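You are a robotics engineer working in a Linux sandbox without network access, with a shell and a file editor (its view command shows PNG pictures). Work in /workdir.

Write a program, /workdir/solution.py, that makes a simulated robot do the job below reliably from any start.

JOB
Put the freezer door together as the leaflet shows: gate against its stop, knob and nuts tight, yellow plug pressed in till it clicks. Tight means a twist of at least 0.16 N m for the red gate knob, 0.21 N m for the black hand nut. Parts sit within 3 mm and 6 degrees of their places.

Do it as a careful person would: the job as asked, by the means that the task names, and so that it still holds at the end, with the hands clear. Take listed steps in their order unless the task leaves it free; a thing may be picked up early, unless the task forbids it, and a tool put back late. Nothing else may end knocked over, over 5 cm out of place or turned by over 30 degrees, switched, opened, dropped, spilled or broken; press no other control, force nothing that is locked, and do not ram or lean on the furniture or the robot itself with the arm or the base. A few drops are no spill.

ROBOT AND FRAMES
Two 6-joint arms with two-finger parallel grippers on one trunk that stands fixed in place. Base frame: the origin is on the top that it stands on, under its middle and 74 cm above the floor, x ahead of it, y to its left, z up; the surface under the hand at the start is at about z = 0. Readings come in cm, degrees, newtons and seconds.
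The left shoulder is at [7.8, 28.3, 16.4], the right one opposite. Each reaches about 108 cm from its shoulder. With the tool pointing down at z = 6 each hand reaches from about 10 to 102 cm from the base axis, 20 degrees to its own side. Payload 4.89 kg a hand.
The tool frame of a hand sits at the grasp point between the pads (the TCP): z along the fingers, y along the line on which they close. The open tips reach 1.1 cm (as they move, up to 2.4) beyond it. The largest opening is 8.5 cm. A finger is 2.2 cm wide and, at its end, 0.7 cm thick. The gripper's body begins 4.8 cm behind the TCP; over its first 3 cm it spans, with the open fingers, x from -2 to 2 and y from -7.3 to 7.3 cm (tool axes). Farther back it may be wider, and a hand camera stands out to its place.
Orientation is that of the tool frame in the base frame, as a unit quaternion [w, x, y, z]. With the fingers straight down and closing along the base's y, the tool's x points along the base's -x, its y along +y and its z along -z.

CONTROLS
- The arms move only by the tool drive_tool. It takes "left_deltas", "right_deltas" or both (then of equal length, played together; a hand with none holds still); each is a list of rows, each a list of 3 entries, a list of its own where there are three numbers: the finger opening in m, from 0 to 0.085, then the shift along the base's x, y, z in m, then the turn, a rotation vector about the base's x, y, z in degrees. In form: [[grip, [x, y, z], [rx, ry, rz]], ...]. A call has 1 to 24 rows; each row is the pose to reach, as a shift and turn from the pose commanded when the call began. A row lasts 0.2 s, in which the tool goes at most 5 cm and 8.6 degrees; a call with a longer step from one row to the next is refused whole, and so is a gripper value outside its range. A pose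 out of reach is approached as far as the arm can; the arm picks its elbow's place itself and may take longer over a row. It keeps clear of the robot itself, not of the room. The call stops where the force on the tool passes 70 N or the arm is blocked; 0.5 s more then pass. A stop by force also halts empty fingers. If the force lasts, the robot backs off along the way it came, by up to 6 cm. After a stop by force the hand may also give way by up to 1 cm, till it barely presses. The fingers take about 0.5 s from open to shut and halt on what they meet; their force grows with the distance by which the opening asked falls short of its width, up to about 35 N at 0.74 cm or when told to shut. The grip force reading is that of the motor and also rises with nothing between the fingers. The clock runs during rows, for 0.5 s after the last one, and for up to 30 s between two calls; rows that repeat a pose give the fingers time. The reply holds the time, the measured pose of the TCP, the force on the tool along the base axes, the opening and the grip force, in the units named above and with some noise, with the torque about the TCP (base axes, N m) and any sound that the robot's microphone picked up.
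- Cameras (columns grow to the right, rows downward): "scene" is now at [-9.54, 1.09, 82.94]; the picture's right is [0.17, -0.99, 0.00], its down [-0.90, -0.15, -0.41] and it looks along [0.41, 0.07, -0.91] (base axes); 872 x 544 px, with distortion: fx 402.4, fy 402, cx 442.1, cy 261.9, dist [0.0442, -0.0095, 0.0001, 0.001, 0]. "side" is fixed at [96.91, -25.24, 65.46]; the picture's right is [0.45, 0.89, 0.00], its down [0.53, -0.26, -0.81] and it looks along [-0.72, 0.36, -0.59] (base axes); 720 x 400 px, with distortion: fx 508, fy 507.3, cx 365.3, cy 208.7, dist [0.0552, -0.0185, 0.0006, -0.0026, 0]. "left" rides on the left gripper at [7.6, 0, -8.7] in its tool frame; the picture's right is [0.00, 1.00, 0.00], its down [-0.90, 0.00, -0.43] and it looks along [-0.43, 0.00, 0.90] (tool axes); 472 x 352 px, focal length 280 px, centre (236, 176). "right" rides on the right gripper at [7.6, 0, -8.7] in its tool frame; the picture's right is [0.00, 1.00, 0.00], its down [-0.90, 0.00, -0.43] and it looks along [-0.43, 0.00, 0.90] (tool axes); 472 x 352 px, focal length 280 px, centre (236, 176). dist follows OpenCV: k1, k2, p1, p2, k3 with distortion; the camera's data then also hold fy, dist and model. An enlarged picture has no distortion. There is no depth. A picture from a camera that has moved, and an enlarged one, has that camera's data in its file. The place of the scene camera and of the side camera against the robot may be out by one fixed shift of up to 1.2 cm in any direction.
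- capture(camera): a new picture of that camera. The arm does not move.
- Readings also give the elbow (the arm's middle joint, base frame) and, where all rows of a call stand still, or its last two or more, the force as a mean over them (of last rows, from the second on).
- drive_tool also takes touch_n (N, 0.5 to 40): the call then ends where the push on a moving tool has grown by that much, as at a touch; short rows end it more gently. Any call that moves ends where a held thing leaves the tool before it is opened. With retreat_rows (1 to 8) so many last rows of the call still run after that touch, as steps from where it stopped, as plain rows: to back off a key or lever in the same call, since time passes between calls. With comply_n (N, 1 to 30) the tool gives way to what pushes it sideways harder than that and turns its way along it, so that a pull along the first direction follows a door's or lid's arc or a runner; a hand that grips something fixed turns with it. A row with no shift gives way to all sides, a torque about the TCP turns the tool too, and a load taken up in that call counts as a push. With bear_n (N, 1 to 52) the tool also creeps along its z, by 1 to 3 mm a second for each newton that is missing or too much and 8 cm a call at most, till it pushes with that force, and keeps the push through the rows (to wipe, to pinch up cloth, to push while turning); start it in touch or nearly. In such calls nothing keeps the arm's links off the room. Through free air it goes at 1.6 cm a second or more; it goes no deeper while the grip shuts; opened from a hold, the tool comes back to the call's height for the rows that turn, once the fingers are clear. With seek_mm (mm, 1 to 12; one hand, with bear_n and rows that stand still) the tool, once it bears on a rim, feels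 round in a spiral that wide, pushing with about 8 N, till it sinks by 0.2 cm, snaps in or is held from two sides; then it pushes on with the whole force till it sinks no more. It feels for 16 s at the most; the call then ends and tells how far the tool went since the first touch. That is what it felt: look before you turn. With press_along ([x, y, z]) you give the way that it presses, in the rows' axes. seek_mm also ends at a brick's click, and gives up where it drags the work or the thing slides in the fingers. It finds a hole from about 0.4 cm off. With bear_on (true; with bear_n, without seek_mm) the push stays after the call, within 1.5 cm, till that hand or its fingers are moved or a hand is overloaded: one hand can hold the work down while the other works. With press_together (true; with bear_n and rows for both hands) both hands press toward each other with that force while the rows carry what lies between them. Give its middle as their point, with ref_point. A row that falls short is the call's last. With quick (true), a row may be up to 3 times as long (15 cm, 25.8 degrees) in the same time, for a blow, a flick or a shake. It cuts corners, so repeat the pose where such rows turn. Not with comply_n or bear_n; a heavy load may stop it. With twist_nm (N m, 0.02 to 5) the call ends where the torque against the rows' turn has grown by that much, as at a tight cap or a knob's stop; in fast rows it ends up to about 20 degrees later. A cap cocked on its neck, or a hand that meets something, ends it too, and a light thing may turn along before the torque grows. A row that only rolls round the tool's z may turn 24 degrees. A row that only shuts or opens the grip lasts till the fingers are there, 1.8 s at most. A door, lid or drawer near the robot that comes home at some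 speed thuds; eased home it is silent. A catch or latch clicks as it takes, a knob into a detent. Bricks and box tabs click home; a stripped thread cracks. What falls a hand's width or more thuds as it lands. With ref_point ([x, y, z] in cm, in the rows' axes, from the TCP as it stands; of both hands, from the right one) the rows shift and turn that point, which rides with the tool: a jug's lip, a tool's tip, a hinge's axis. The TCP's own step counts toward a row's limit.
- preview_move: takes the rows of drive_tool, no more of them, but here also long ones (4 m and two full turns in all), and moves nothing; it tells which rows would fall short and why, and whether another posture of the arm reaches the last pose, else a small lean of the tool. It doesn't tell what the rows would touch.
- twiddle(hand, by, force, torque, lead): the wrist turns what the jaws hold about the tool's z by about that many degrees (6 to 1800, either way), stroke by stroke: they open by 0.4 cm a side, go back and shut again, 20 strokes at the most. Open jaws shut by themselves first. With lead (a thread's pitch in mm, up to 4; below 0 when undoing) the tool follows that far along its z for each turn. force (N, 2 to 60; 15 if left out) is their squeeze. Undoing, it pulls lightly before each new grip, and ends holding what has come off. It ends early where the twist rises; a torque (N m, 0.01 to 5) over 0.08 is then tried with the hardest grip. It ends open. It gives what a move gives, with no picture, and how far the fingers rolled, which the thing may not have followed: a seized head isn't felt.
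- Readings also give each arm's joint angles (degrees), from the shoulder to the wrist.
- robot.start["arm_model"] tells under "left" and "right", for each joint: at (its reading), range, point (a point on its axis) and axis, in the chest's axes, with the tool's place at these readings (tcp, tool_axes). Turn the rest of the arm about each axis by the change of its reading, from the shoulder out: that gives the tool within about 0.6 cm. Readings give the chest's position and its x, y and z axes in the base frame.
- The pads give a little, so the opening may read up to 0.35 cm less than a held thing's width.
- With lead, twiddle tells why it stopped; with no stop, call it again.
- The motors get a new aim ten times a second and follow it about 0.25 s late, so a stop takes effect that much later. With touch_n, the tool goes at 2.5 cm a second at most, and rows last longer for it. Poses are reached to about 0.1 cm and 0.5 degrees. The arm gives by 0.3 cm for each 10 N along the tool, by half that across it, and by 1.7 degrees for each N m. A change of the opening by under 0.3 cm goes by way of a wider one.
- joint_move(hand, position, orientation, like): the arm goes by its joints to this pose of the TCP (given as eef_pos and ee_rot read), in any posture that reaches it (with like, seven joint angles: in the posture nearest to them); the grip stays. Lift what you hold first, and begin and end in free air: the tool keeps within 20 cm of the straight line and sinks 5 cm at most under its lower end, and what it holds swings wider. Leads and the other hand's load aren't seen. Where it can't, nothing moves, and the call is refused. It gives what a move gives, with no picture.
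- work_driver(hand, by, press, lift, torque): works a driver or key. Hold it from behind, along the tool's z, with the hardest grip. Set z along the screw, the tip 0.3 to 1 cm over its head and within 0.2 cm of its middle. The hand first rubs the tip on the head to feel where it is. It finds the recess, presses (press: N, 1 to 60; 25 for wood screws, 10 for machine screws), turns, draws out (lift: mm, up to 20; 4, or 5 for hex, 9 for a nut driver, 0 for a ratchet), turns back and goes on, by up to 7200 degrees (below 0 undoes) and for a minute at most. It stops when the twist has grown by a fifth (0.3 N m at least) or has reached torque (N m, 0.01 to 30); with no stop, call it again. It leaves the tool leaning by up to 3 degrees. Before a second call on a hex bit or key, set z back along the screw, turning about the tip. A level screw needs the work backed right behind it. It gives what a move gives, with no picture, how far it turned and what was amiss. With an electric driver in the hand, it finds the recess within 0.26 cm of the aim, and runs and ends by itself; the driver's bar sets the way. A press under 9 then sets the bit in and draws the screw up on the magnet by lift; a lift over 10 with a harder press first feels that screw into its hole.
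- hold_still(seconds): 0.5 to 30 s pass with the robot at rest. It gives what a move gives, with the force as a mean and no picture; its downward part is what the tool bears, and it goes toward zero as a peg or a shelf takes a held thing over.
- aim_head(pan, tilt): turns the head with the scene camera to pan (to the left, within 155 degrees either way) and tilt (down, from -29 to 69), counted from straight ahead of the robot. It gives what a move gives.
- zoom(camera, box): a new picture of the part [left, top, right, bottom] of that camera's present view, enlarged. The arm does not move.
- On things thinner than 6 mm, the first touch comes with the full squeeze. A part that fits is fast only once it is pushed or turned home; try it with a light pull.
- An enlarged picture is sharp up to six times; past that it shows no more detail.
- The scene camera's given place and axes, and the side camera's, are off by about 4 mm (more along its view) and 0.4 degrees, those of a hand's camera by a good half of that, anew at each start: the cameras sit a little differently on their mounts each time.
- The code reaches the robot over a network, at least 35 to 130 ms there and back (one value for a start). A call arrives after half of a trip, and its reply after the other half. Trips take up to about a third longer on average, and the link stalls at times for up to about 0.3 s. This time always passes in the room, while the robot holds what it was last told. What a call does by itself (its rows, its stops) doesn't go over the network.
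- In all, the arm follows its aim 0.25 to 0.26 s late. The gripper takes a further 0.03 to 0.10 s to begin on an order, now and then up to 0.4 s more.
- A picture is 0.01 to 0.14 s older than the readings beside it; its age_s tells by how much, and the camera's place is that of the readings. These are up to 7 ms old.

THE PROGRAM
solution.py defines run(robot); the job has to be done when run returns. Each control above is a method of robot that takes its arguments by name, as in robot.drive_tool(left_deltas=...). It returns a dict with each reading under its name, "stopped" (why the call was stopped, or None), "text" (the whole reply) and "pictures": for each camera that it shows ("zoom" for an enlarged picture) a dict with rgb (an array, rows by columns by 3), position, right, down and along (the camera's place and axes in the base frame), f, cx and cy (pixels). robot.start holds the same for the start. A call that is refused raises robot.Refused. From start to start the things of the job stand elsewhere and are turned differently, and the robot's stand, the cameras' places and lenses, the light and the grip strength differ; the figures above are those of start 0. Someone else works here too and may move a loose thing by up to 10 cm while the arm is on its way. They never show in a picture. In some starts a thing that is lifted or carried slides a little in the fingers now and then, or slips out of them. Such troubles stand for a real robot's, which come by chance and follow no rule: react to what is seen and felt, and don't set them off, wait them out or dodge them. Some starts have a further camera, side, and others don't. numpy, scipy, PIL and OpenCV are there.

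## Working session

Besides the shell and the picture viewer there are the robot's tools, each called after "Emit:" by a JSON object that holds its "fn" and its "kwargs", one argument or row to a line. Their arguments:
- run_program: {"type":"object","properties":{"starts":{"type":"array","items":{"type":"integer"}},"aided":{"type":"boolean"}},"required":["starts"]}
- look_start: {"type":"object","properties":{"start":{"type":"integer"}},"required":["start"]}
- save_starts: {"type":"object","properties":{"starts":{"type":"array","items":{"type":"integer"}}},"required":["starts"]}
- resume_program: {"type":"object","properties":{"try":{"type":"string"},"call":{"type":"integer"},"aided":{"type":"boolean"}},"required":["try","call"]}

Start 0 reads:
time_s: 0.0
left_eef_pos: [57.31, 35.18, 28.75]
left_ee_rot: [0.0, 0.0, 1.0, 0.0]
left_force: [1.2, -0.6, -0.1]
left_moment: [0.04, -0.02, 0.0]
left_gripper_width: 8.53
left_gripper_force: 0.0
left_joint angles: [-7.4, 1.7, 0.0, 97.0, 98.7, 90.0, -7.4]
left_elbow: [7.36, 41.51, 58.72]
right_eef_pos: [54.87, -11.72, 35.13]
right_ee_rot: [0.0, 0.0, 1.0, 0.0]
right_force: [-0.9, 0.7, -0.1]
right_moment: [0.0, -0.03, -0.02]
right_gripper_width: 8.53
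right_gripper_force: 0.1
right_joint angles: [18.3, 9.1, 0.0, 79.5, 88.6, 90.0, 18.3]
right_elbow: [12.07, -39.19, 58.44]
chest position: [-0.0, 0.01, 16.4]
chest axes: [[1.0, 0.0, 0.0], [0.0, 1.0, 0.0], [0.0, 0.0, 1.0]]
head pan, tilt: [9.6, 65.5]
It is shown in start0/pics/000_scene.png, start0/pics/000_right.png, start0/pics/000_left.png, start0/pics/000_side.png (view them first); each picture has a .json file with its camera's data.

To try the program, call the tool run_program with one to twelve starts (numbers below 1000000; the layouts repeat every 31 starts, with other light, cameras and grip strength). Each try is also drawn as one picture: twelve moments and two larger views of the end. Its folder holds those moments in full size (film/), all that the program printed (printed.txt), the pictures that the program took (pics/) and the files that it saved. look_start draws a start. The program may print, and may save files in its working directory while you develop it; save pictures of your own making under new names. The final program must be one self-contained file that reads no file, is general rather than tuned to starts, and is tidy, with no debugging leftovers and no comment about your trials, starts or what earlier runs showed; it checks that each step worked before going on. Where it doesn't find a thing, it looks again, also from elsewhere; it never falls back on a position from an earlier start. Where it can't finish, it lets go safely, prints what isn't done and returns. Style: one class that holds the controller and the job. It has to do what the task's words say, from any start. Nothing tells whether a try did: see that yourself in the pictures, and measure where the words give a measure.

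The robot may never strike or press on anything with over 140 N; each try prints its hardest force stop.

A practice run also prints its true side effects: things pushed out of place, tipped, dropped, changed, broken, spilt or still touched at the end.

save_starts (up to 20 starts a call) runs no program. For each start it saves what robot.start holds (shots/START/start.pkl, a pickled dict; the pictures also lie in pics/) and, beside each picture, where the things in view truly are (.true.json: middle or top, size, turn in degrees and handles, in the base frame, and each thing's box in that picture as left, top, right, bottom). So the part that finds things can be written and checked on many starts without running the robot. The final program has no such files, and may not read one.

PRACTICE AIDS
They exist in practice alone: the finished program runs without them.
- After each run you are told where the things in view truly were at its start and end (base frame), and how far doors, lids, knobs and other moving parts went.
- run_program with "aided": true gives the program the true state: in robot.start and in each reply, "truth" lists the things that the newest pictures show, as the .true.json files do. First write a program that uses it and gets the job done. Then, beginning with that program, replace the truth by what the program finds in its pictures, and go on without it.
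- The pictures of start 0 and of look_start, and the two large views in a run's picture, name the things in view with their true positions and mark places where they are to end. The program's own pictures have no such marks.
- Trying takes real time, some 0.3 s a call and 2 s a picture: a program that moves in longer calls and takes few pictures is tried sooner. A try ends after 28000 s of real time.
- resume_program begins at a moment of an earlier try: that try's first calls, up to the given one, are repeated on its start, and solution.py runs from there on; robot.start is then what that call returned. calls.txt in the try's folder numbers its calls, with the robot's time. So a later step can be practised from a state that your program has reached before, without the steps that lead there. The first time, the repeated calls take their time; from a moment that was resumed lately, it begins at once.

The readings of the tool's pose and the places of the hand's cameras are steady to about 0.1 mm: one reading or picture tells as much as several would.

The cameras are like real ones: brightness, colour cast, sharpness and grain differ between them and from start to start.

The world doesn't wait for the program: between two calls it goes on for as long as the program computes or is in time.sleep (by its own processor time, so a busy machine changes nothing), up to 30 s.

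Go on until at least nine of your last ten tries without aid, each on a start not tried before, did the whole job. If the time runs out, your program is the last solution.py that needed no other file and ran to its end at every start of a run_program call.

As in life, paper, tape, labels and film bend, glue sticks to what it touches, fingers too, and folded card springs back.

```bash
cd /workdir; ls -laR . | head -50; nproc; free -g; python3 -c "import cv2, numpy, scipy; print(cv2.__version__, numpy.__version__, scipy.__version__)"; cat start0/pics/*.json
```

```text
.:
total 16
drwxr-xr-x  4 agent agent 4096 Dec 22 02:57 .
drwxr-xr-x 22 root  root  4096 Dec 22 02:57 ..
drwxr-xr-x  2 agent agent 4096 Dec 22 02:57 pics
drwxr-xr-x  3 agent agent 4096 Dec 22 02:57 start0

./pics:
total 8
drwxr-xr-x 2 agent agent 4096 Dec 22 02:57 .
drwxr-xr-x 4 agent agent 4096 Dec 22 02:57 ..

./start0:
total 12
drwxr-xr-x 3 agent agent 4096 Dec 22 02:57 .
drwxr-xr-x 4 agent agent 4096 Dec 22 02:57 ..
drwxr-xr-x 2 agent agent 4096 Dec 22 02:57 pics

./start0/pics:
total 1328
drwxr-xr-x 2 agent agent   4096 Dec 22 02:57 .
drwxr-xr-x 3 agent agent   4096 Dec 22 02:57 ..
-rw-r--r-- 1 agent agent    192 Jan  1  1970 000_left.json
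-rw-r--r-- 1 agent agent 197346 Jan  1  1970 000_left.png
-rw-r--r-- 1 agent agent    195 Jan  1  1970 000_right.json
-rw-r--r-- 1 agent agent 189811 Jan  1  1970 000_right.png
-rw-r--r-- 1 agent agent    271 Jan  1  1970 000_scene.json
-rw-r--r-- 1 agent agent 565031 Jan  1  1970 000_scene.png
-rw-r--r-- 1 agent agent    273 Jan  1  1970 000_side.json
-rw-r--r-- 1 agent agent 374918 Jan  1  1970 000_side.png
2
               total        used        free      shared  buff/cache   available
Mem:               3           0           3           0           0           3
Swap:              0           0           0
4.12.0 2.3.5 1.16.1
{"position": [49.85, 35.13, 37.4], "right": [0.001, 1.0, -0.0008], "down": [0.9021, -0.0006, 0.4316], "along": [0.4316, -0.0012, -0.9021], "f": 280.0, "cx": 236.0, "cy": 176.0, "age_s": 0.117}{"position": [47.22, -11.76, 43.86], "right": [0.0013, 1.0, -0.0002], "down": [0.9022, -0.0011, 0.4313], "along": [0.4313, -0.0007, -0.9022], "f": 280.0, "cx": 236.0, "cy": 176.0, "age_s": 0.102}{"position": [-9.54, 1.09, 82.94], "right": [0.1674, -0.9859, 0.0], "down": [-0.8974, -0.1524, -0.4141], "along": [0.4083, 0.0693, -0.9102], "f": 402.4, "cx": 442.1, "cy": 261.9, "fy": 402.0, "dist": [0.0442, -0.0095, 0.0001, 0.001, 0], "model": "radial", "age_s": 0.115}{"position": [96.91, -25.24, 65.46], "right": [0.4502, 0.8929, 0.0], "down": [0.5254, -0.2649, -0.8085], "along": [-0.7219, 0.364, -0.5885], "f": 508.0, "cx": 365.3, "cy": 208.7, "fy": 507.3, "dist": [0.0552, -0.0185, 0.0006, -0.0026, 0], "model": "radial", "age_s": 0.116}
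```

View /workdir/start0/pics/000_scene.png

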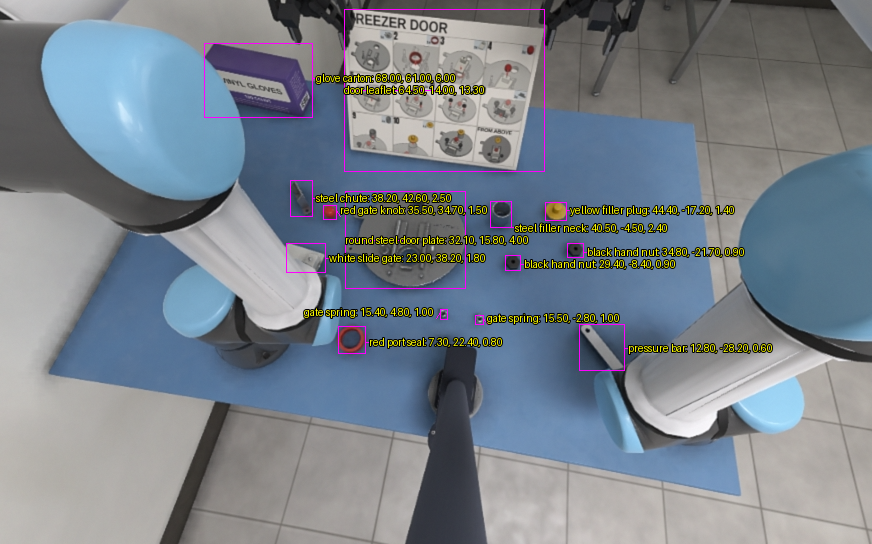

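View /workdir/start0/pics/000_right.png

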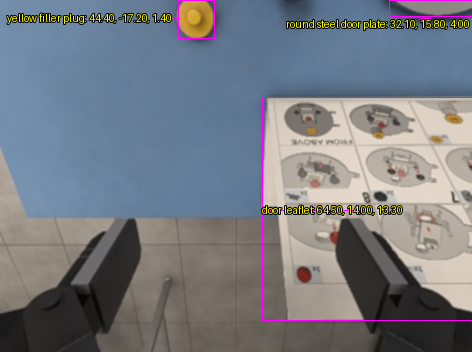

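View /workdir/start0/pics/000_left.png

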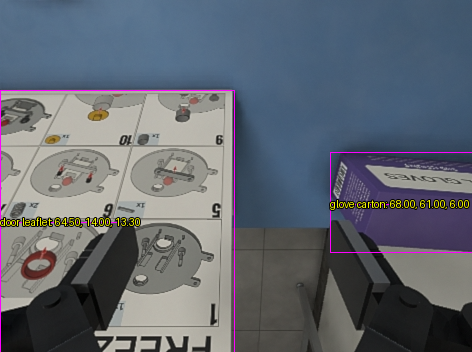

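View /workdir/start0/pics/000_side.png

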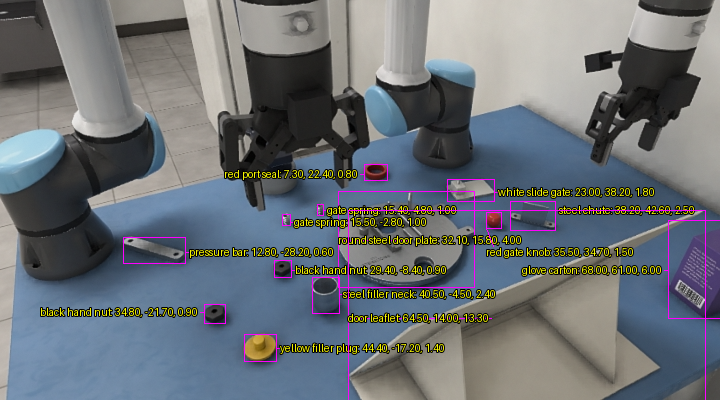

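```bash
cd /workdir; cat > solution.py <<'E'
import numpy as np, pickle
def run(robot):
    s=robot.start
    print({k:(v if k not in('pictures',) else list(v)) for k,v in s.items()})
    for box in ([340,5,550,175],[345,25,445,100],[435,30,545,110],[345,75,445,130],[425,80,535,135],[345,115,445,170],[425,115,535,175],[335,185,475,295],[280,170,350,280],[480,190,600,280],[320,295,500,360],[565,310,640,380]):
        r=robot.zoom(camera='scene',box=box)
        print(r['text'], r['pictures']['zoom']['rgb'].shape)
    for box in ([335,185,480,290],[440,165,570,240],[190,230,350,370],[270,155,400,235],[115,220,195,275]):
        r=robot.zoom(camera='side',box=box)
E
```

```text
(no output)
```

Emit:
{"fn": "run_program", "kwargs": {
  "starts": [0],
  "aided": true
}}

```text
start 0: the program ran to its end; ended at 2 s after 17 calls; force stops 0; side effects: none; picture: runs/001_start0/film.png
truly, at the start (base frame, cm): round steel door plate middle [32.1, 15.8, 4.0], turned -87.0 degrees; red port seal middle [7.3, 22.4, 0.8], turned -99.0 degrees; white slide gate middle [23.0, 38.2, 1.8], turned 171.0 degrees; pressure bar middle [12.8, -28.2, 0.6], turned -139.0 degrees; gate spring middle [15.5, -2.8, 1.0], turned -152.0 degrees; gate spring middle [15.4, 4.8, 1.0], turned 130.0 degrees; steel chute middle [38.2, 42.6, 2.5], turned 39.0 degrees; steel filler neck middle [40.5, -4.5, 2.4], turned 56.0 degrees; black hand nut middle [29.4, -8.4, 0.9], turned -106.0 degrees; black hand nut middle [34.8, -21.7, 0.9], turned 70.0 degrees; red gate knob middle [35.5, 34.7, 1.5], turned -7.0 degrees; yellow filler plug middle [44.4, -17.2, 1.4], turned -42.0 degrees; door leaflet middle [64.5, 14.0, 13.3], turned -90.0 degrees; glove carton middle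 [68.0, 61.0, 6.0], turned -95.0 degrees
truly, at the end (base frame, cm): round steel door plate middle [32.1, 15.8, 4.0], turned -87.0 degrees; red port seal middle [7.3, 22.4, 0.8], turned -99.0 degrees; white slide gate middle [23.0, 38.2, 1.8], turned 171.0 degrees; pressure bar middle [12.8, -28.2, 0.6], turned -139.0 degrees; gate spring middle [15.5, -2.8, 1.0], turned -152.0 degrees; gate spring middle [15.4, 4.8, 1.0], turned 130.0 degrees; steel chute middle [38.2, 42.6, 2.5], turned 39.0 degrees; steel filler neck middle [40.5, -4.5, 2.4], turned 56.0 degrees; black hand nut middle [29.4, -8.4, 0.9], turned -106.0 degrees; black hand nut middle [34.8, -21.7, 0.9], turned 70.0 degrees; red gate knob middle [35.5, 34.7, 1.5], turned -7.0 degrees; yellow filler plug middle [44.4, -17.2, 1.4], turned -42.0 degrees; door leaflet middle [64.5, 14.0, 13.3], turned -90.0 degrees; glove carton middle [68.0, 61.0, 6.0], turned -95.0 degrees
.4], 'size': [4.8, 4.8, 2.7], 'yaw': -42.0, 'tilt': 0, 'foot_top_z': [0.0, 2.7]}, {'name': 'door leaflet', 'centre': [64.5, 14.0, 13.3], 'size': [42.0, 19.3, 26.5], 'yaw': -90.0, 'tilt': 0, 'foot_top_z': [0.0, 26.5]}, {'name': 'glove carton', 'centre': [68.0, 61.0, 6.0], 'size': [22.0, 7.0, 12.0], 'yaw': -95.0, 'tilt': 0, 'foot_top_z': [0.0, 12.0]}], 'pictures': ['scene', 'right', 'left', 'side'], 'arm_model': {'left': {'at': [-7.44, 1.68, 0.0, 97.02, 98.69, 90.0, -7.43], 'range': [[-170.0, 170.0], [-95.0, 112.0], [0.0, 0.0], [2.0, 164.0], [-66.0, 273.0], [-170.0, 170.0], [-175.0, 175.0]], 'point': [[6.0, 42.0, 0.0], [7.79, 28.32, 0.0], [7.79, 28.32, 0.0], [7.32, 41.47, 42.49], [45.75, 46.48, 36.56], [47.39, 33.89, 36.56], [57.31, 35.18, 26.56]], 'axis': [[0.0, 0.0, -1.0], [-0.1294, 0.9916, 0.0], [0.0, 0.0, 0.0], [-0.1294, 0.9916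, 0.0], [0.1294, -0.9916, 0.0], [0.9916, 0.1294, -0.0001], [0.0001, 0.0001, 1.0]], 'slides': [False, False, False, False, False, False, False], 'tcp': [57.3, 35.18, 12.35], 'tool_axes': [[-1.0, 0.0, 0.0001], [0.0, 1.0, -0.0001], [-0.0001, -0.0001, -1.0]]}, 'right': {'at': [18.32, 9.1, 0.0, 79.48, 88.58, 89.99, 18.33], 'range': [[-170.0, 170.0], [-95.0, 112.0], [0.0, 0.0], [2.0, 164.0], [-66.0, 273.0], [-170.0, 170.0], [-175.0, 175.0]], 'point': [[6.0, -42.0, 0.0], [1.66, -28.9, 0.0], [1.66, -28.9, 0.0], [12.16, -39.22, 41.97], [49.36, -26.9, 42.94], [45.37, -14.85, 42.94], [54.86, -11.7, 32.94]], 'axis': [[0.0, 0.0, 1.0], [-0.3143, 0.9493, 0.0], [0.0, 0.0, 0.0], [-0.3143, 0.9493, 0.0], [0.3143, -0.9493, 0.0], [-0.9493, -0.3143, 0.0], [0.0, 0.0002, -1.0]], 'slides': [False, False, False, False, False, False, False], 'tcp': [54.86, -11.7, 18.74], 'tool_axes': [[-1.0, 0.0001, 0.0], [0.0001, 1.0, 0.0002], [0.0, 0.0002, -1.0]]}}}
3.27 times; it has an f, cx and cy of its own (545, 872, 3)
7.44 times; it has an f, cx and cy of its own (545, 872, 3)
6.95 times; it has an f, cx and cy of its own (545, 872, 3)
8.77 times; it has an f, cx and cy of its own (545, 872, 3)
7.98 times; it has an f, cx and cy of its own (545, 872, 3)
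8.76 times; it has an f, cx and cy of its own (545, 872, 3)
7.96 times; it has an f, cx and cy of its own (545, 872, 3)
4.96 times; it has an f, cx and cy of its own (545, 872, 3)
4.97 times; it has an f, cx and cy of its own (545, 872, 3)
6.06 times; it has an f, cx and cy of its own (545, 872, 3)
4.86 times; it has an f, cx and cy of its own (545, 872, 3)
7.82 times; it has an f, cx and cy of its own (545, 872, 3)
```

Emit:
{"fn": "save_starts", "kwargs": {
  "starts": [0,1,2,3,4,5,6,7,8,9,10,11]
}}

```text
shots/0: start.pkl, pics/000_scene.true.json, pics/000_right.true.json, pics/000_left.true.json, pics/000_side.true.json
shots/1: start.pkl, pics/000_scene.true.json, pics/000_right.true.json, pics/000_left.true.json, pics/000_side.true.json
shots/2: start.pkl, pics/000_scene.true.json, pics/000_right.true.json, pics/000_left.true.json, pics/000_side.true.json
shots/3: start.pkl, pics/000_scene.true.json, pics/000_right.true.json, pics/000_left.true.json, pics/000_side.true.json
shots/4: start.pkl, pics/000_scene.true.json, pics/000_right.true.json, pics/000_left.true.json, pics/000_side.true.json
shots/5: start.pkl, pics/000_scene.true.json, pics/000_right.true.json, pics/000_left.true.json, pics/000_side.true.json
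shots/6: start.pkl, pics/000_scene.true.json, pics/000_right.true.json, pics/000_left.true.json, pics/000_side.true.json
shots/7: start.pkl, pics/000_scene.true.json, pics/000_right.true.json, pics/000_left.true.json, pics/000_side.true.json
shots/8: start.pkl, pics/000_scene.true.json, pics/000_right.true.json, pics/000_left.true.json, pics/000_side.true.json
shots/9: start.pkl, pics/000_scene.true.json, pics/000_right.true.json, pics/000_left.true.json, pics/000_side.true.json
shots/10: start.pkl, pics/000_scene.true.json, pics/000_right.true.json, pics/000_left.true.json, pics/000_side.true.json
shots/11: start.pkl, pics/000_scene.true.json, pics/000_right.true.json, pics/000_left.true.json, pics/000_side.true.json
```

```bash
cd /workdir; ls -R runs | head -80; cat runs/001_start0/printed.txt | head -c 5000; cat shots/0/pics/000_scene.true.json
```

```text
runs:
001_start0

runs/001_start0:
calls.txt
film
film.png
pics
printed.txt
solution.py

runs/001_start0/film:
00_0s.png
01_0s.png
02_0s.png
03_0s.png
04_0s.png
05_0s.png
06_2s.png
07_2s.png
08_2s.png
09_2s.png
10_2s.png
11_2s.png

runs/001_start0/pics:
000_left.json
000_left.png
000_right.json
000_right.png
000_scene.json
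000_scene.png
000_side.json
000_side.png
001_zoom.json
001_zoom.png
002_zoom.json
002_zoom.png
003_zoom.json
003_zoom.png
004_zoom.json
004_zoom.png
005_zoom.json
005_zoom.png
006_zoom.json
006_zoom.png
007_zoom.json
007_zoom.png
008_zoom.json
008_zoom.png
009_zoom.json
009_zoom.png
010_zoom.json
010_zoom.png
011_zoom.json
011_zoom.png
012_zoom.json
012_zoom.png
013_zoom.json
013_zoom.png
014_zoom.json
014_zoom.png
015_zoom.json
015_zoom.png
016_zoom.json
016_zoom.png
017_zoom.json
017_zoom.png
{'stopped': None, 'text': 'time_s: 0.0\nleft_eef_pos: [57.31, 35.18, 28.75]\nleft_ee_rot: [0.0, 0.0, 1.0, 0.0]\nleft_force: [1.2, -0.6, -0.1]\nleft_moment: [0.04, -0.02, 0.0]\nleft_gripper_width: 8.53\nleft_gripper_force: 0.0\nleft_joint angles: [-7.4, 1.7, 0.0, 97.0, 98.7, 90.0, -7.4]\nleft_elbow: [7.36, 41.51, 58.72]\nright_eef_pos: [54.87, -11.72, 35.13]\nright_ee_rot: [0.0, 0.0, 1.0, 0.0]\nright_force: [-0.9, 0.7, -0.1]\nright_moment: [0.0, -0.03, -0.02]\nright_gripper_width: 8.53\nright_gripper_force: 0.1\nright_joint angles: [18.3, 9.1, 0.0, 79.5, 88.6, 90.0, 18.3]\nright_elbow: [12.07, -39.19, 58.44]\nchest position: [-0.0, 0.01, 16.4]\nchest axes: [[1.0, 0.0, 0.0], [0.0, 1.0, 0.0], [0.0, 0.0, 1.0]]\nhead pan, tilt: [9.6, 65.5]', 'time_s': 0.0, 'left_eef_pos': [57.31, 35.18, 28.75], 'left_ee_rot': [0.0, 0.0, 1.0, 0.0], 'left_force': [1.2, -0.6, -0.1], 'left_moment': [0.04, -0.02, 0.0], 'left_gripper_width': 8.53, 'left_gripper_force': 0.0, 'left_joint angles': [-7.4, 1.7, 0.0, 97.0, 98.7, 90.0, -7.4], 'left_elbow': [7.36, 41.51, 58.72], 'right_eef_pos': [54.87, -11.72, 35.13], 'right_ee_rot': [0.0, 0.0, 1.0, 0.0], 'right_force': [-0.9, 0.7, -0.1], 'right_moment': [0.0, -0.03, -0.02], 'right_gripper_width': 8.53, 'right_gripper_force': 0.1, 'right_joint angles': [18.3, 9.1,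 0.0, 79.5, 88.6, 90.0, 18.3], 'right_elbow': [12.07, -39.19, 58.44], 'chest position': [-0.0, 0.01, 16.4], 'chest axes': [[1.0, 0.0, 0.0], [0.0, 1.0, 0.0], [0.0, 0.0, 1.0]], 'head pan, tilt': [9.6, 65.5], 'truth': [{'name': 'round steel door plate', 'centre': [32.1, 15.8, 4.0], 'size': [26.2, 23.8, 8.0], 'yaw': -87.0, 'tilt': 0, 'foot_top_z': [0.0, 8.0]}, {'name': 'red port seal', 'centre': [7.3, 22.4, 0.8], 'size': [5.3, 5.3, 1.6], 'yaw': -99.0, 'tilt': 0, 'foot_top_z': [0.0, 1.6]}, {'name': 'white slide gate', 'centre': [23.0, 38.2, 1.8], 'size': [5.8, 9.2, 3.6], 'yaw': 171.0, 'tilt': 0, 'foot_top_z': [0.0, 3.6]}, {'name': 'pressure bar', 'centre': [12.8, -28.2, 0.6], 'size': [13.2, 2.2, 1.2], 'yaw': -139.0, 'tilt': 0, 'foot_top_z': [0.0, 1.2]}, {'name': 'gate spring', 'centre': [15.5, -2.8, 1.0], 'size': [1.5, 1.4, 2.0], 'yaw': -152.0, 'tilt': 0, 'foot_top_z': [0.0, 2.0]}, {'name': 'gate spring', 'centre': [15.4, 4.8, 1.0], 'size': [1.5, 1.4, 2.0], 'yaw': 130.0, 'tilt': 0, 'foot_top_z': [0.0, 2.0]}, {'name': 'steel chute', 'centre': [38.2, 42.6, 2.5], 'size': [8.8, 1.8, 5.0], 'yaw': 39.0, 'tilt': 0, 'foot_top_z': [0.0, 5.0]}, {'name': 'steel filler neck', 'centre': [40.5, -4.5, 2.4], 'size': [4.3, 4.3, 4.8], 'yaw': 56.0, 'tilt': 0, 'foot_top_z': [0.0, 4.9]}, {'name': 'black hand nut', 'centre': [29.4, -8.4, 0.9], 'size': [3.2, 3.2, 1.8], 'yaw': -106.0, 'tilt': 0, 'foot_top_z': [0.0, 1.8]}, {'name': 'black hand nut', 'centre': [34.8, -21.7, 0.9], 'size': [3.2, 3.2, 1.8], 'yaw': 70.0, 'tilt': 0, 'foot_top_z': [0.0, 1.8]}, {'name': 'red gate knob', 'centre': [35.5, 34.7, 1.5], 'size': [2.9, 2.9, 2.9], 'yaw': -7.0, 'tilt': 0, 'foot_top_z': [0.0, 2.9]}, {'name': 'yellow filler plug', 'centre': [44.4, -17.2, 1.4], 'size': [4.8, 4.8, 2.7], 'yaw': -42.0, 'tilt': 0, 'foot_top_z':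 [0.0, 2.7]}, {'name': 'door leaflet', 'centre': [64.5, 14.0, 13.3], 'size': [42.0, 19.3, 26.5], 'yaw': -90.0, 'tilt': 0, 'foot_top_z': [0.0, 26.5]}, {'name': 'glove carton', 'centre': [68.0, 61.0, 6.0], 'size': [22.0, 7.0, 12.0], 'yaw': -95.0, 'tilt': 0, 'foot_top_z': [0.0, 12.0]}], 'pictures': ['scene', 'right', 'left', 'side'], 'arm_model': {'left': {'at': [-7.44, 1.68, 0.0, 97.02, 98.69, 90.0, -7.43], 'range': [[-170.0, 170.0], [-95.0, 112.0], [0.0, 0.0], [2.0, 164.0], [-66.0, 273.0], [-170.0, 170.0], [-175.0, 175.0]], 'point': [[6.0, 42.0, 0.0], [7.79, 28.32, 0.0], [7.79, 28.32, 0.0], [7.32, 41.47, 42.49], [45.75, 46.48, 36.56], [47.39, 33.89, 36.56], [57.31, 35.18, 26.56]], 'axis': [[0.0, 0.0, -1.0], [-0.1294, 0.9916, 0.0], [0.0, 0.0, 0.0], [-0.1294, 0.9916, 0.0], [0.1294, -0.9916, 0.0], [0.9916, 0.1294, -0.0001], [0.0001, 0.0001, 1.0]], 'slides': [False, False, False, False, False, False, False], 'tcp': [57.3, 35.18, 12.35], 'tool_axes': [[-1.0, 0.0, 0.0001], [0.0, 1.0, -0.0001], [-0.0001, -0.0001, -1.0]]}, 'right': {'at': [18.32, 9.1, 0.0, 79.48, 88.58, 89.99, 18.33], 'range': [[-170.0, 170.0], [-95.0, 112.0], [0.0, 0.0], [2.0, 164.0], [-66.0, 273.0], [-170.0, 170.0], [-175.0, 175.0]], 'point': [[6.0, -42.0, 0.0], [1.66, -28.9, 0.0], [1.66, -28.9, 0.0], [12.16, -39.22, 41.97], [49.36, -26.9, 42.94], [45.37, -14.85, 42.94], [54.86, -11.7, 32.94]], 'axis': [[0.0, 0.0, 1.0], [-0.3143, 0.9493, 0.0], [0.0, 0.0, 0.0], [-0.3143, 0.9493, 0.0], [0.3143, -0.9493, 0.0], [-0.9493, -0.3143, 0.0], [0.0, 0.0002, -1.0]], 'slides': [False, False, False, False, False, False, False], 'tcp': [54.86, -11.7, 18.74], 'tool_axes': [[-1.0, 0.0001, 0.0], [0.0001, 1.0, 0.0002], [0.0, 0.0002, -1.0]]}}}
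3.27 times; it has an f, cx and cy of its own (545, 872, 3)
7.44 times; it has an f, cx and cy of its own (545, 872, 3)
6.95 times; it has an f, cx and cy of its own (545, 872, 3)
8.7{"time_s": 0.0, "things": [{"name": "round steel door plate", "centre": [32.1, 15.8, 4.0], "size": [26.2, 23.8, 8.0], "yaw": -87.0, "tilt": 0, "foot_top_z": [0.0, 8.0], "box": [345, 191, 465, 288]}, {"name": "red port seal", "centre": [7.3, 22.4, 0.8], "size": [5.3, 5.3, 1.6], "yaw": -99.0, "tilt": 0, "foot_top_z": [0.0, 1.6], "box": [338, 326, 365, 353]}, {"name": "white slide gate", "centre": [23.0, 38.2, 1.8], "size": [5.8, 9.2, 3.6], "yaw": 171.0, "tilt": 0, "foot_top_z": [0.0, 3.6], "box": [286, 243, 325, 272]}, {"name": "pressure bar", "centre": [12.8, -28.2, 0.6], "size": [13.2, 2.2, 1.2], "yaw": -139.0, "tilt": 0, "foot_top_z": [0.0, 1.2], "box": [579, 324, 624, 370]}, {"name": "gate spring", "centre": [15.5, -2.8, 1.0], "size": [1.5, 1.4, 2.0], "yaw": -152.0, "tilt": 0, "foot_top_z": [0.0, 2.0], "box": [475, 315, 483, 324]}, {"name": "gate spring", "centre": [15.4, 4.8, 1.0], "size": [1.5, 1.4, 2.0], "yaw": 130.0, "tilt": 0, "foot_top_z": [0.0, 2.0], "box": [440, 309, 447, 319]}, {"name": "steel chute", "centre": [38.2, 42.6, 2.5], "size": [8.8, 1.8, 5.0], "yaw": 39.0, "tilt": 0, "foot_top_z": [0.0, 5.0], "box": [290, 180, 312, 216]}, {"name": "steel filler neck", "centre": [40.5, -4.5, 2.4], "size": [4.3, 4.3, 4.8], "yaw": 56.0, "tilt": 0, "foot_top_z": [0.0, 4.9], "box": [490, 201, 511, 227]}, {"name": "black hand nut", "centre": [29.4, -8.4, 0.9], "size": [3.2, 3.2, 1.8], "yaw": -106.0, "tilt": 0, "foot_top_z": [0.0, 1.8], "box": [505, 255, 520, 270]}, {"name": "black hand nut", "centre": [34.8, -21.7, 0.9], "size": [3.2, 3.2, 1.8], "yaw": 70.0, "tilt": 0, "foot_top_z": [0.0, 1.8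], "box": [567, 243, 583, 257]}, {"name": "red gate knob", "centre": [35.5, 34.7, 1.5], "size": [2.9, 2.9, 2.9], "yaw": -7.0, "tilt": 0, "foot_top_z": [0.0, 2.9], "box": [323, 205, 336, 219]}, {"name": "yellow filler plug", "centre": [44.4, -17.2, 1.4], "size": [4.8, 4.8, 2.7], "yaw": -42.0, "tilt": 0, "foot_top_z": [0.0, 2.7], "box": [545, 202, 566, 220]}, {"name": "door leaflet", "centre": [64.5, 14.0, 13.3], "size": [42.0, 19.3, 26.5], "yaw": -90.0, "tilt": 0, "foot_top_z": [0.0, 26.5], "box": [344, 9, 544, 171]}, {"name": "glove carton", "centre": [68.0, 61.0, 6.0], "size": [22.0, 7.0, 12.0], "yaw": -95.0, "tilt": 0, "foot_top_z": [0.0, 12.0], "box": [204, 43, 312, 117]}]}
```

View /workdir/runs/001_start0/pics/001_zoom.png

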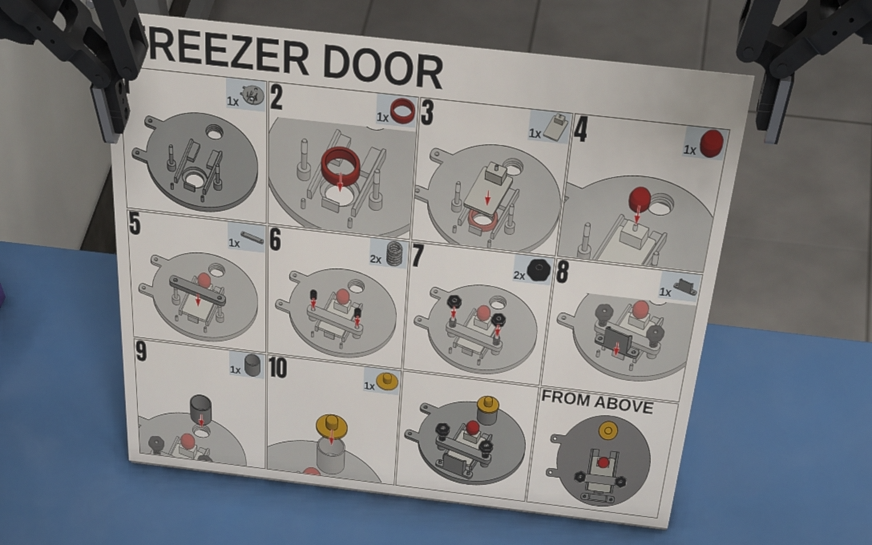

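View /workdir/runs/001_start0/pics/002_zoom.png

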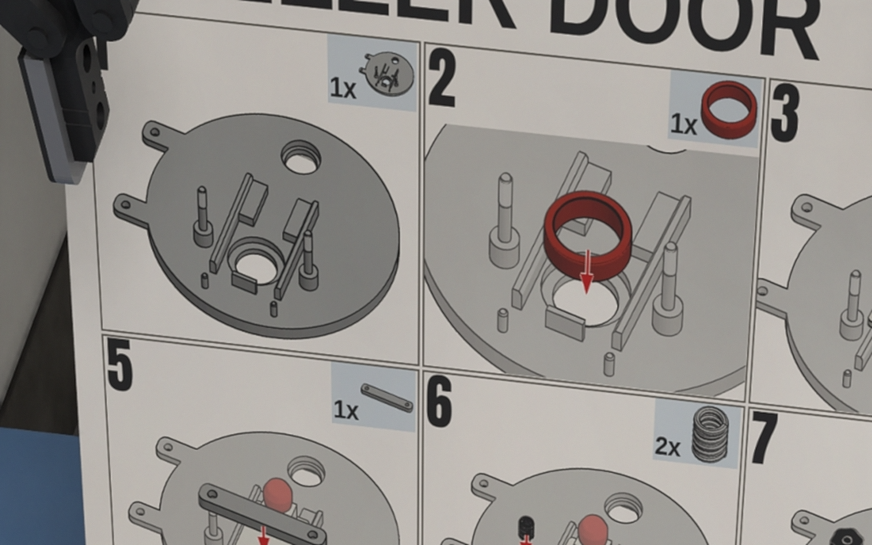

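View /workdir/runs/001_start0/pics/003_zoom.png

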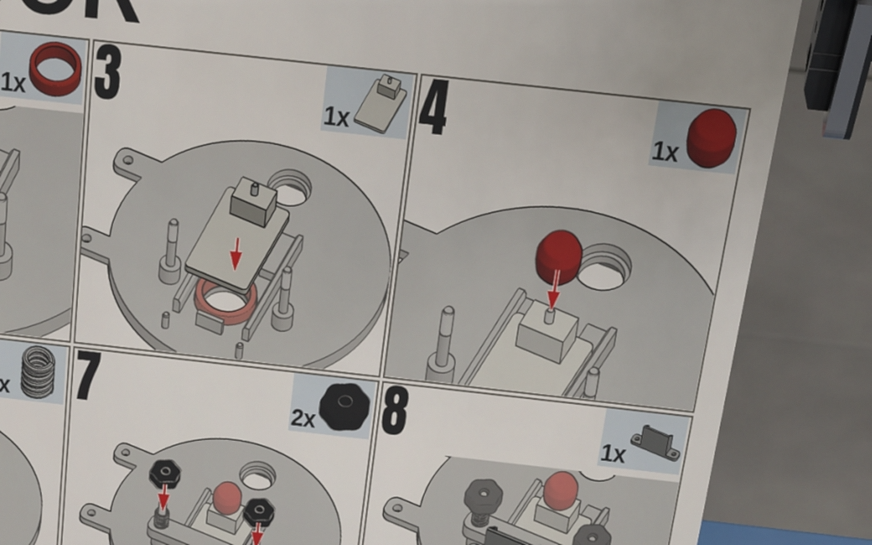

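View /workdir/runs/001_start0/pics/004_zoom.png

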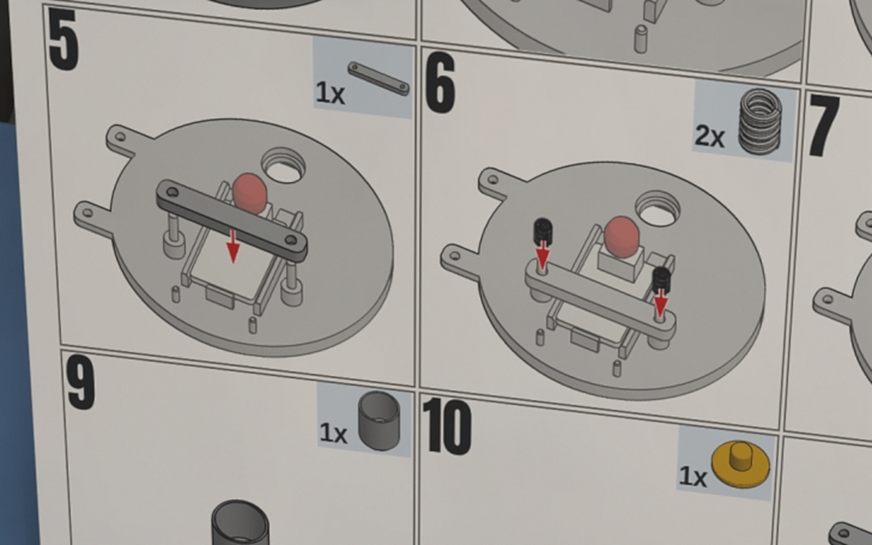

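View /workdir/runs/001_start0/pics/005_zoom.png

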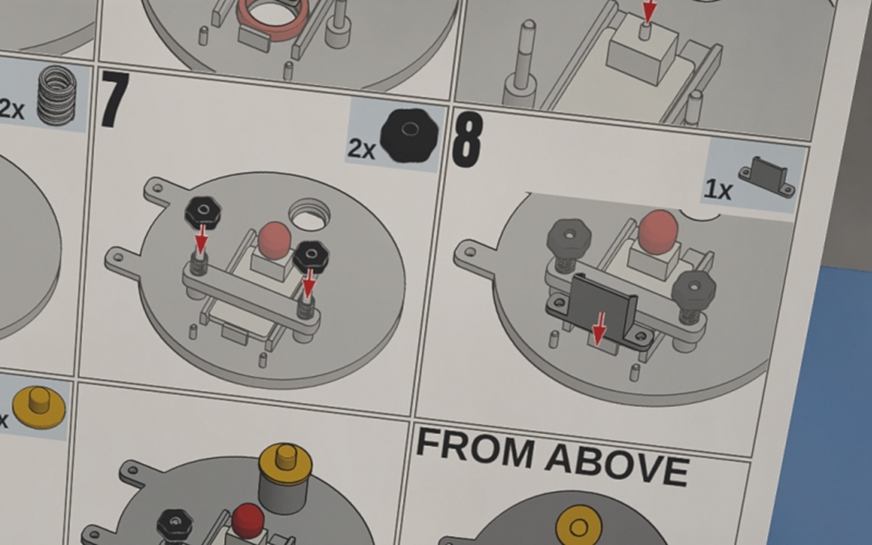

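View /workdir/runs/001_start0/pics/006_zoom.png

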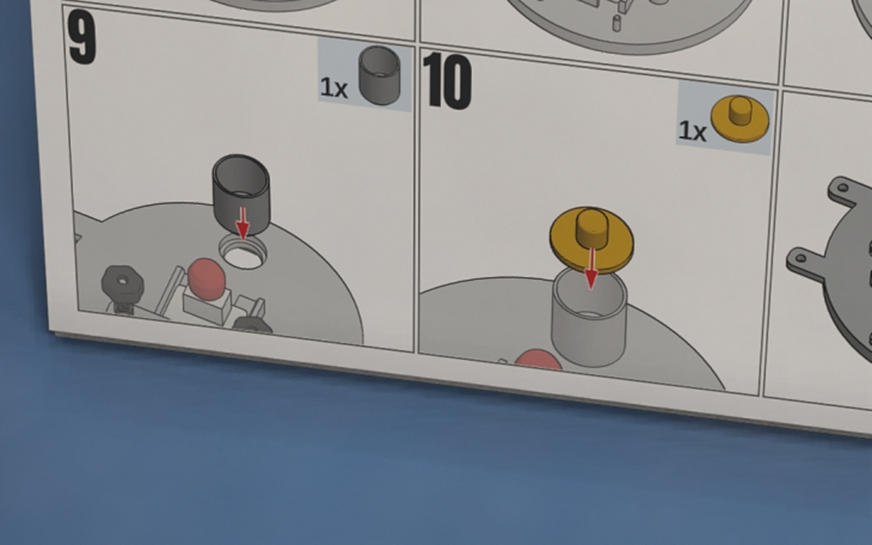

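View /workdir/runs/001_start0/pics/007_zoom.png

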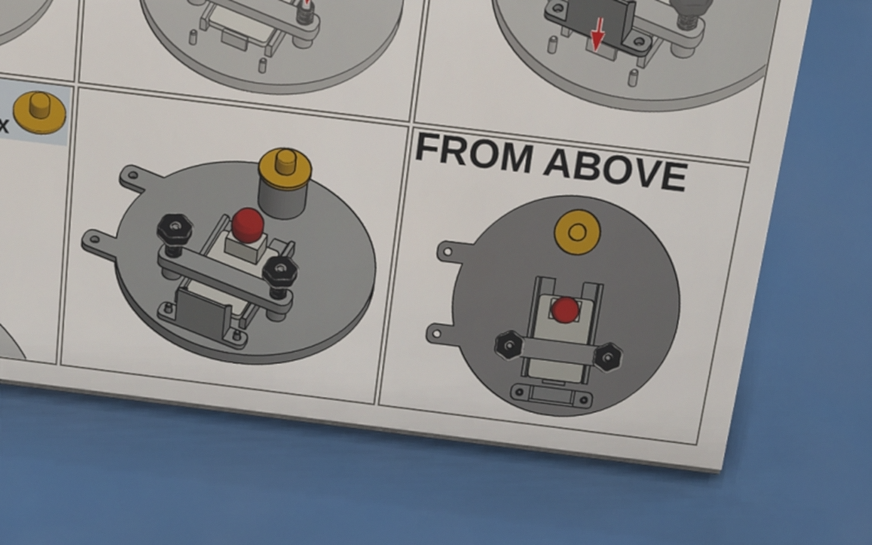

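View /workdir/runs/001_start0/pics/008_zoom.png

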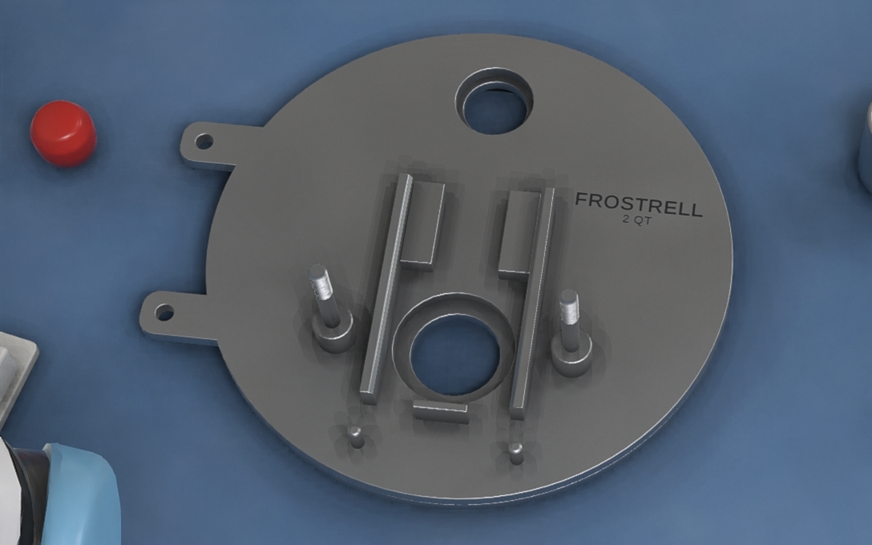

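```bash
cd /workdir; cat > mont.py <<'E'
import sys,cv2,numpy as np
def mont(files,out,cols=2,w=None):
    ims=[cv2.imread(f) if isinstance(f,str) else f for f in files]
    if w: ims=[cv2.resize(i,(w,int(i.shape[0]*w/i.shape[1])),interpolation=cv2.INTER_AREA if w<i.shape[1] else cv2.INTER_CUBIC) for i in ims]
    H=max(i.shape[0] for i in ims);W=max(i.shape[1] for i in ims)
    rows=(len(ims)+cols-1)//cols
    o=np.zeros((rows*H,cols*W,3),np.uint8)
    for k,i in enumerate(ims):
        o[k//cols*H:k//cols*H+i.shape[0],k%cols*W:k%cols*W+i.shape[1]]=i
    cv2.imwrite(out,o)
if __name__=='__main__':
    mont(sys.argv[4:],sys.argv[1],int(sys.argv[2]),int(sys.argv[3]))
E
P=runs/001_start0/pics; python3 mont.py /tmp/a.png 2 872 $P/009_zoom.png $P/010_zoom.png $P/011_zoom.png $P/012_zoom.png;  python3 mont.py /tmp/b.png 2 720 $P/01[3-7]_zoom.png; python3 mont.py /tmp/c.png 3 640 shots/{1,2,3,4,5,6,7,8,9}/pics/000_scene.png
```

```text
(no output)
```

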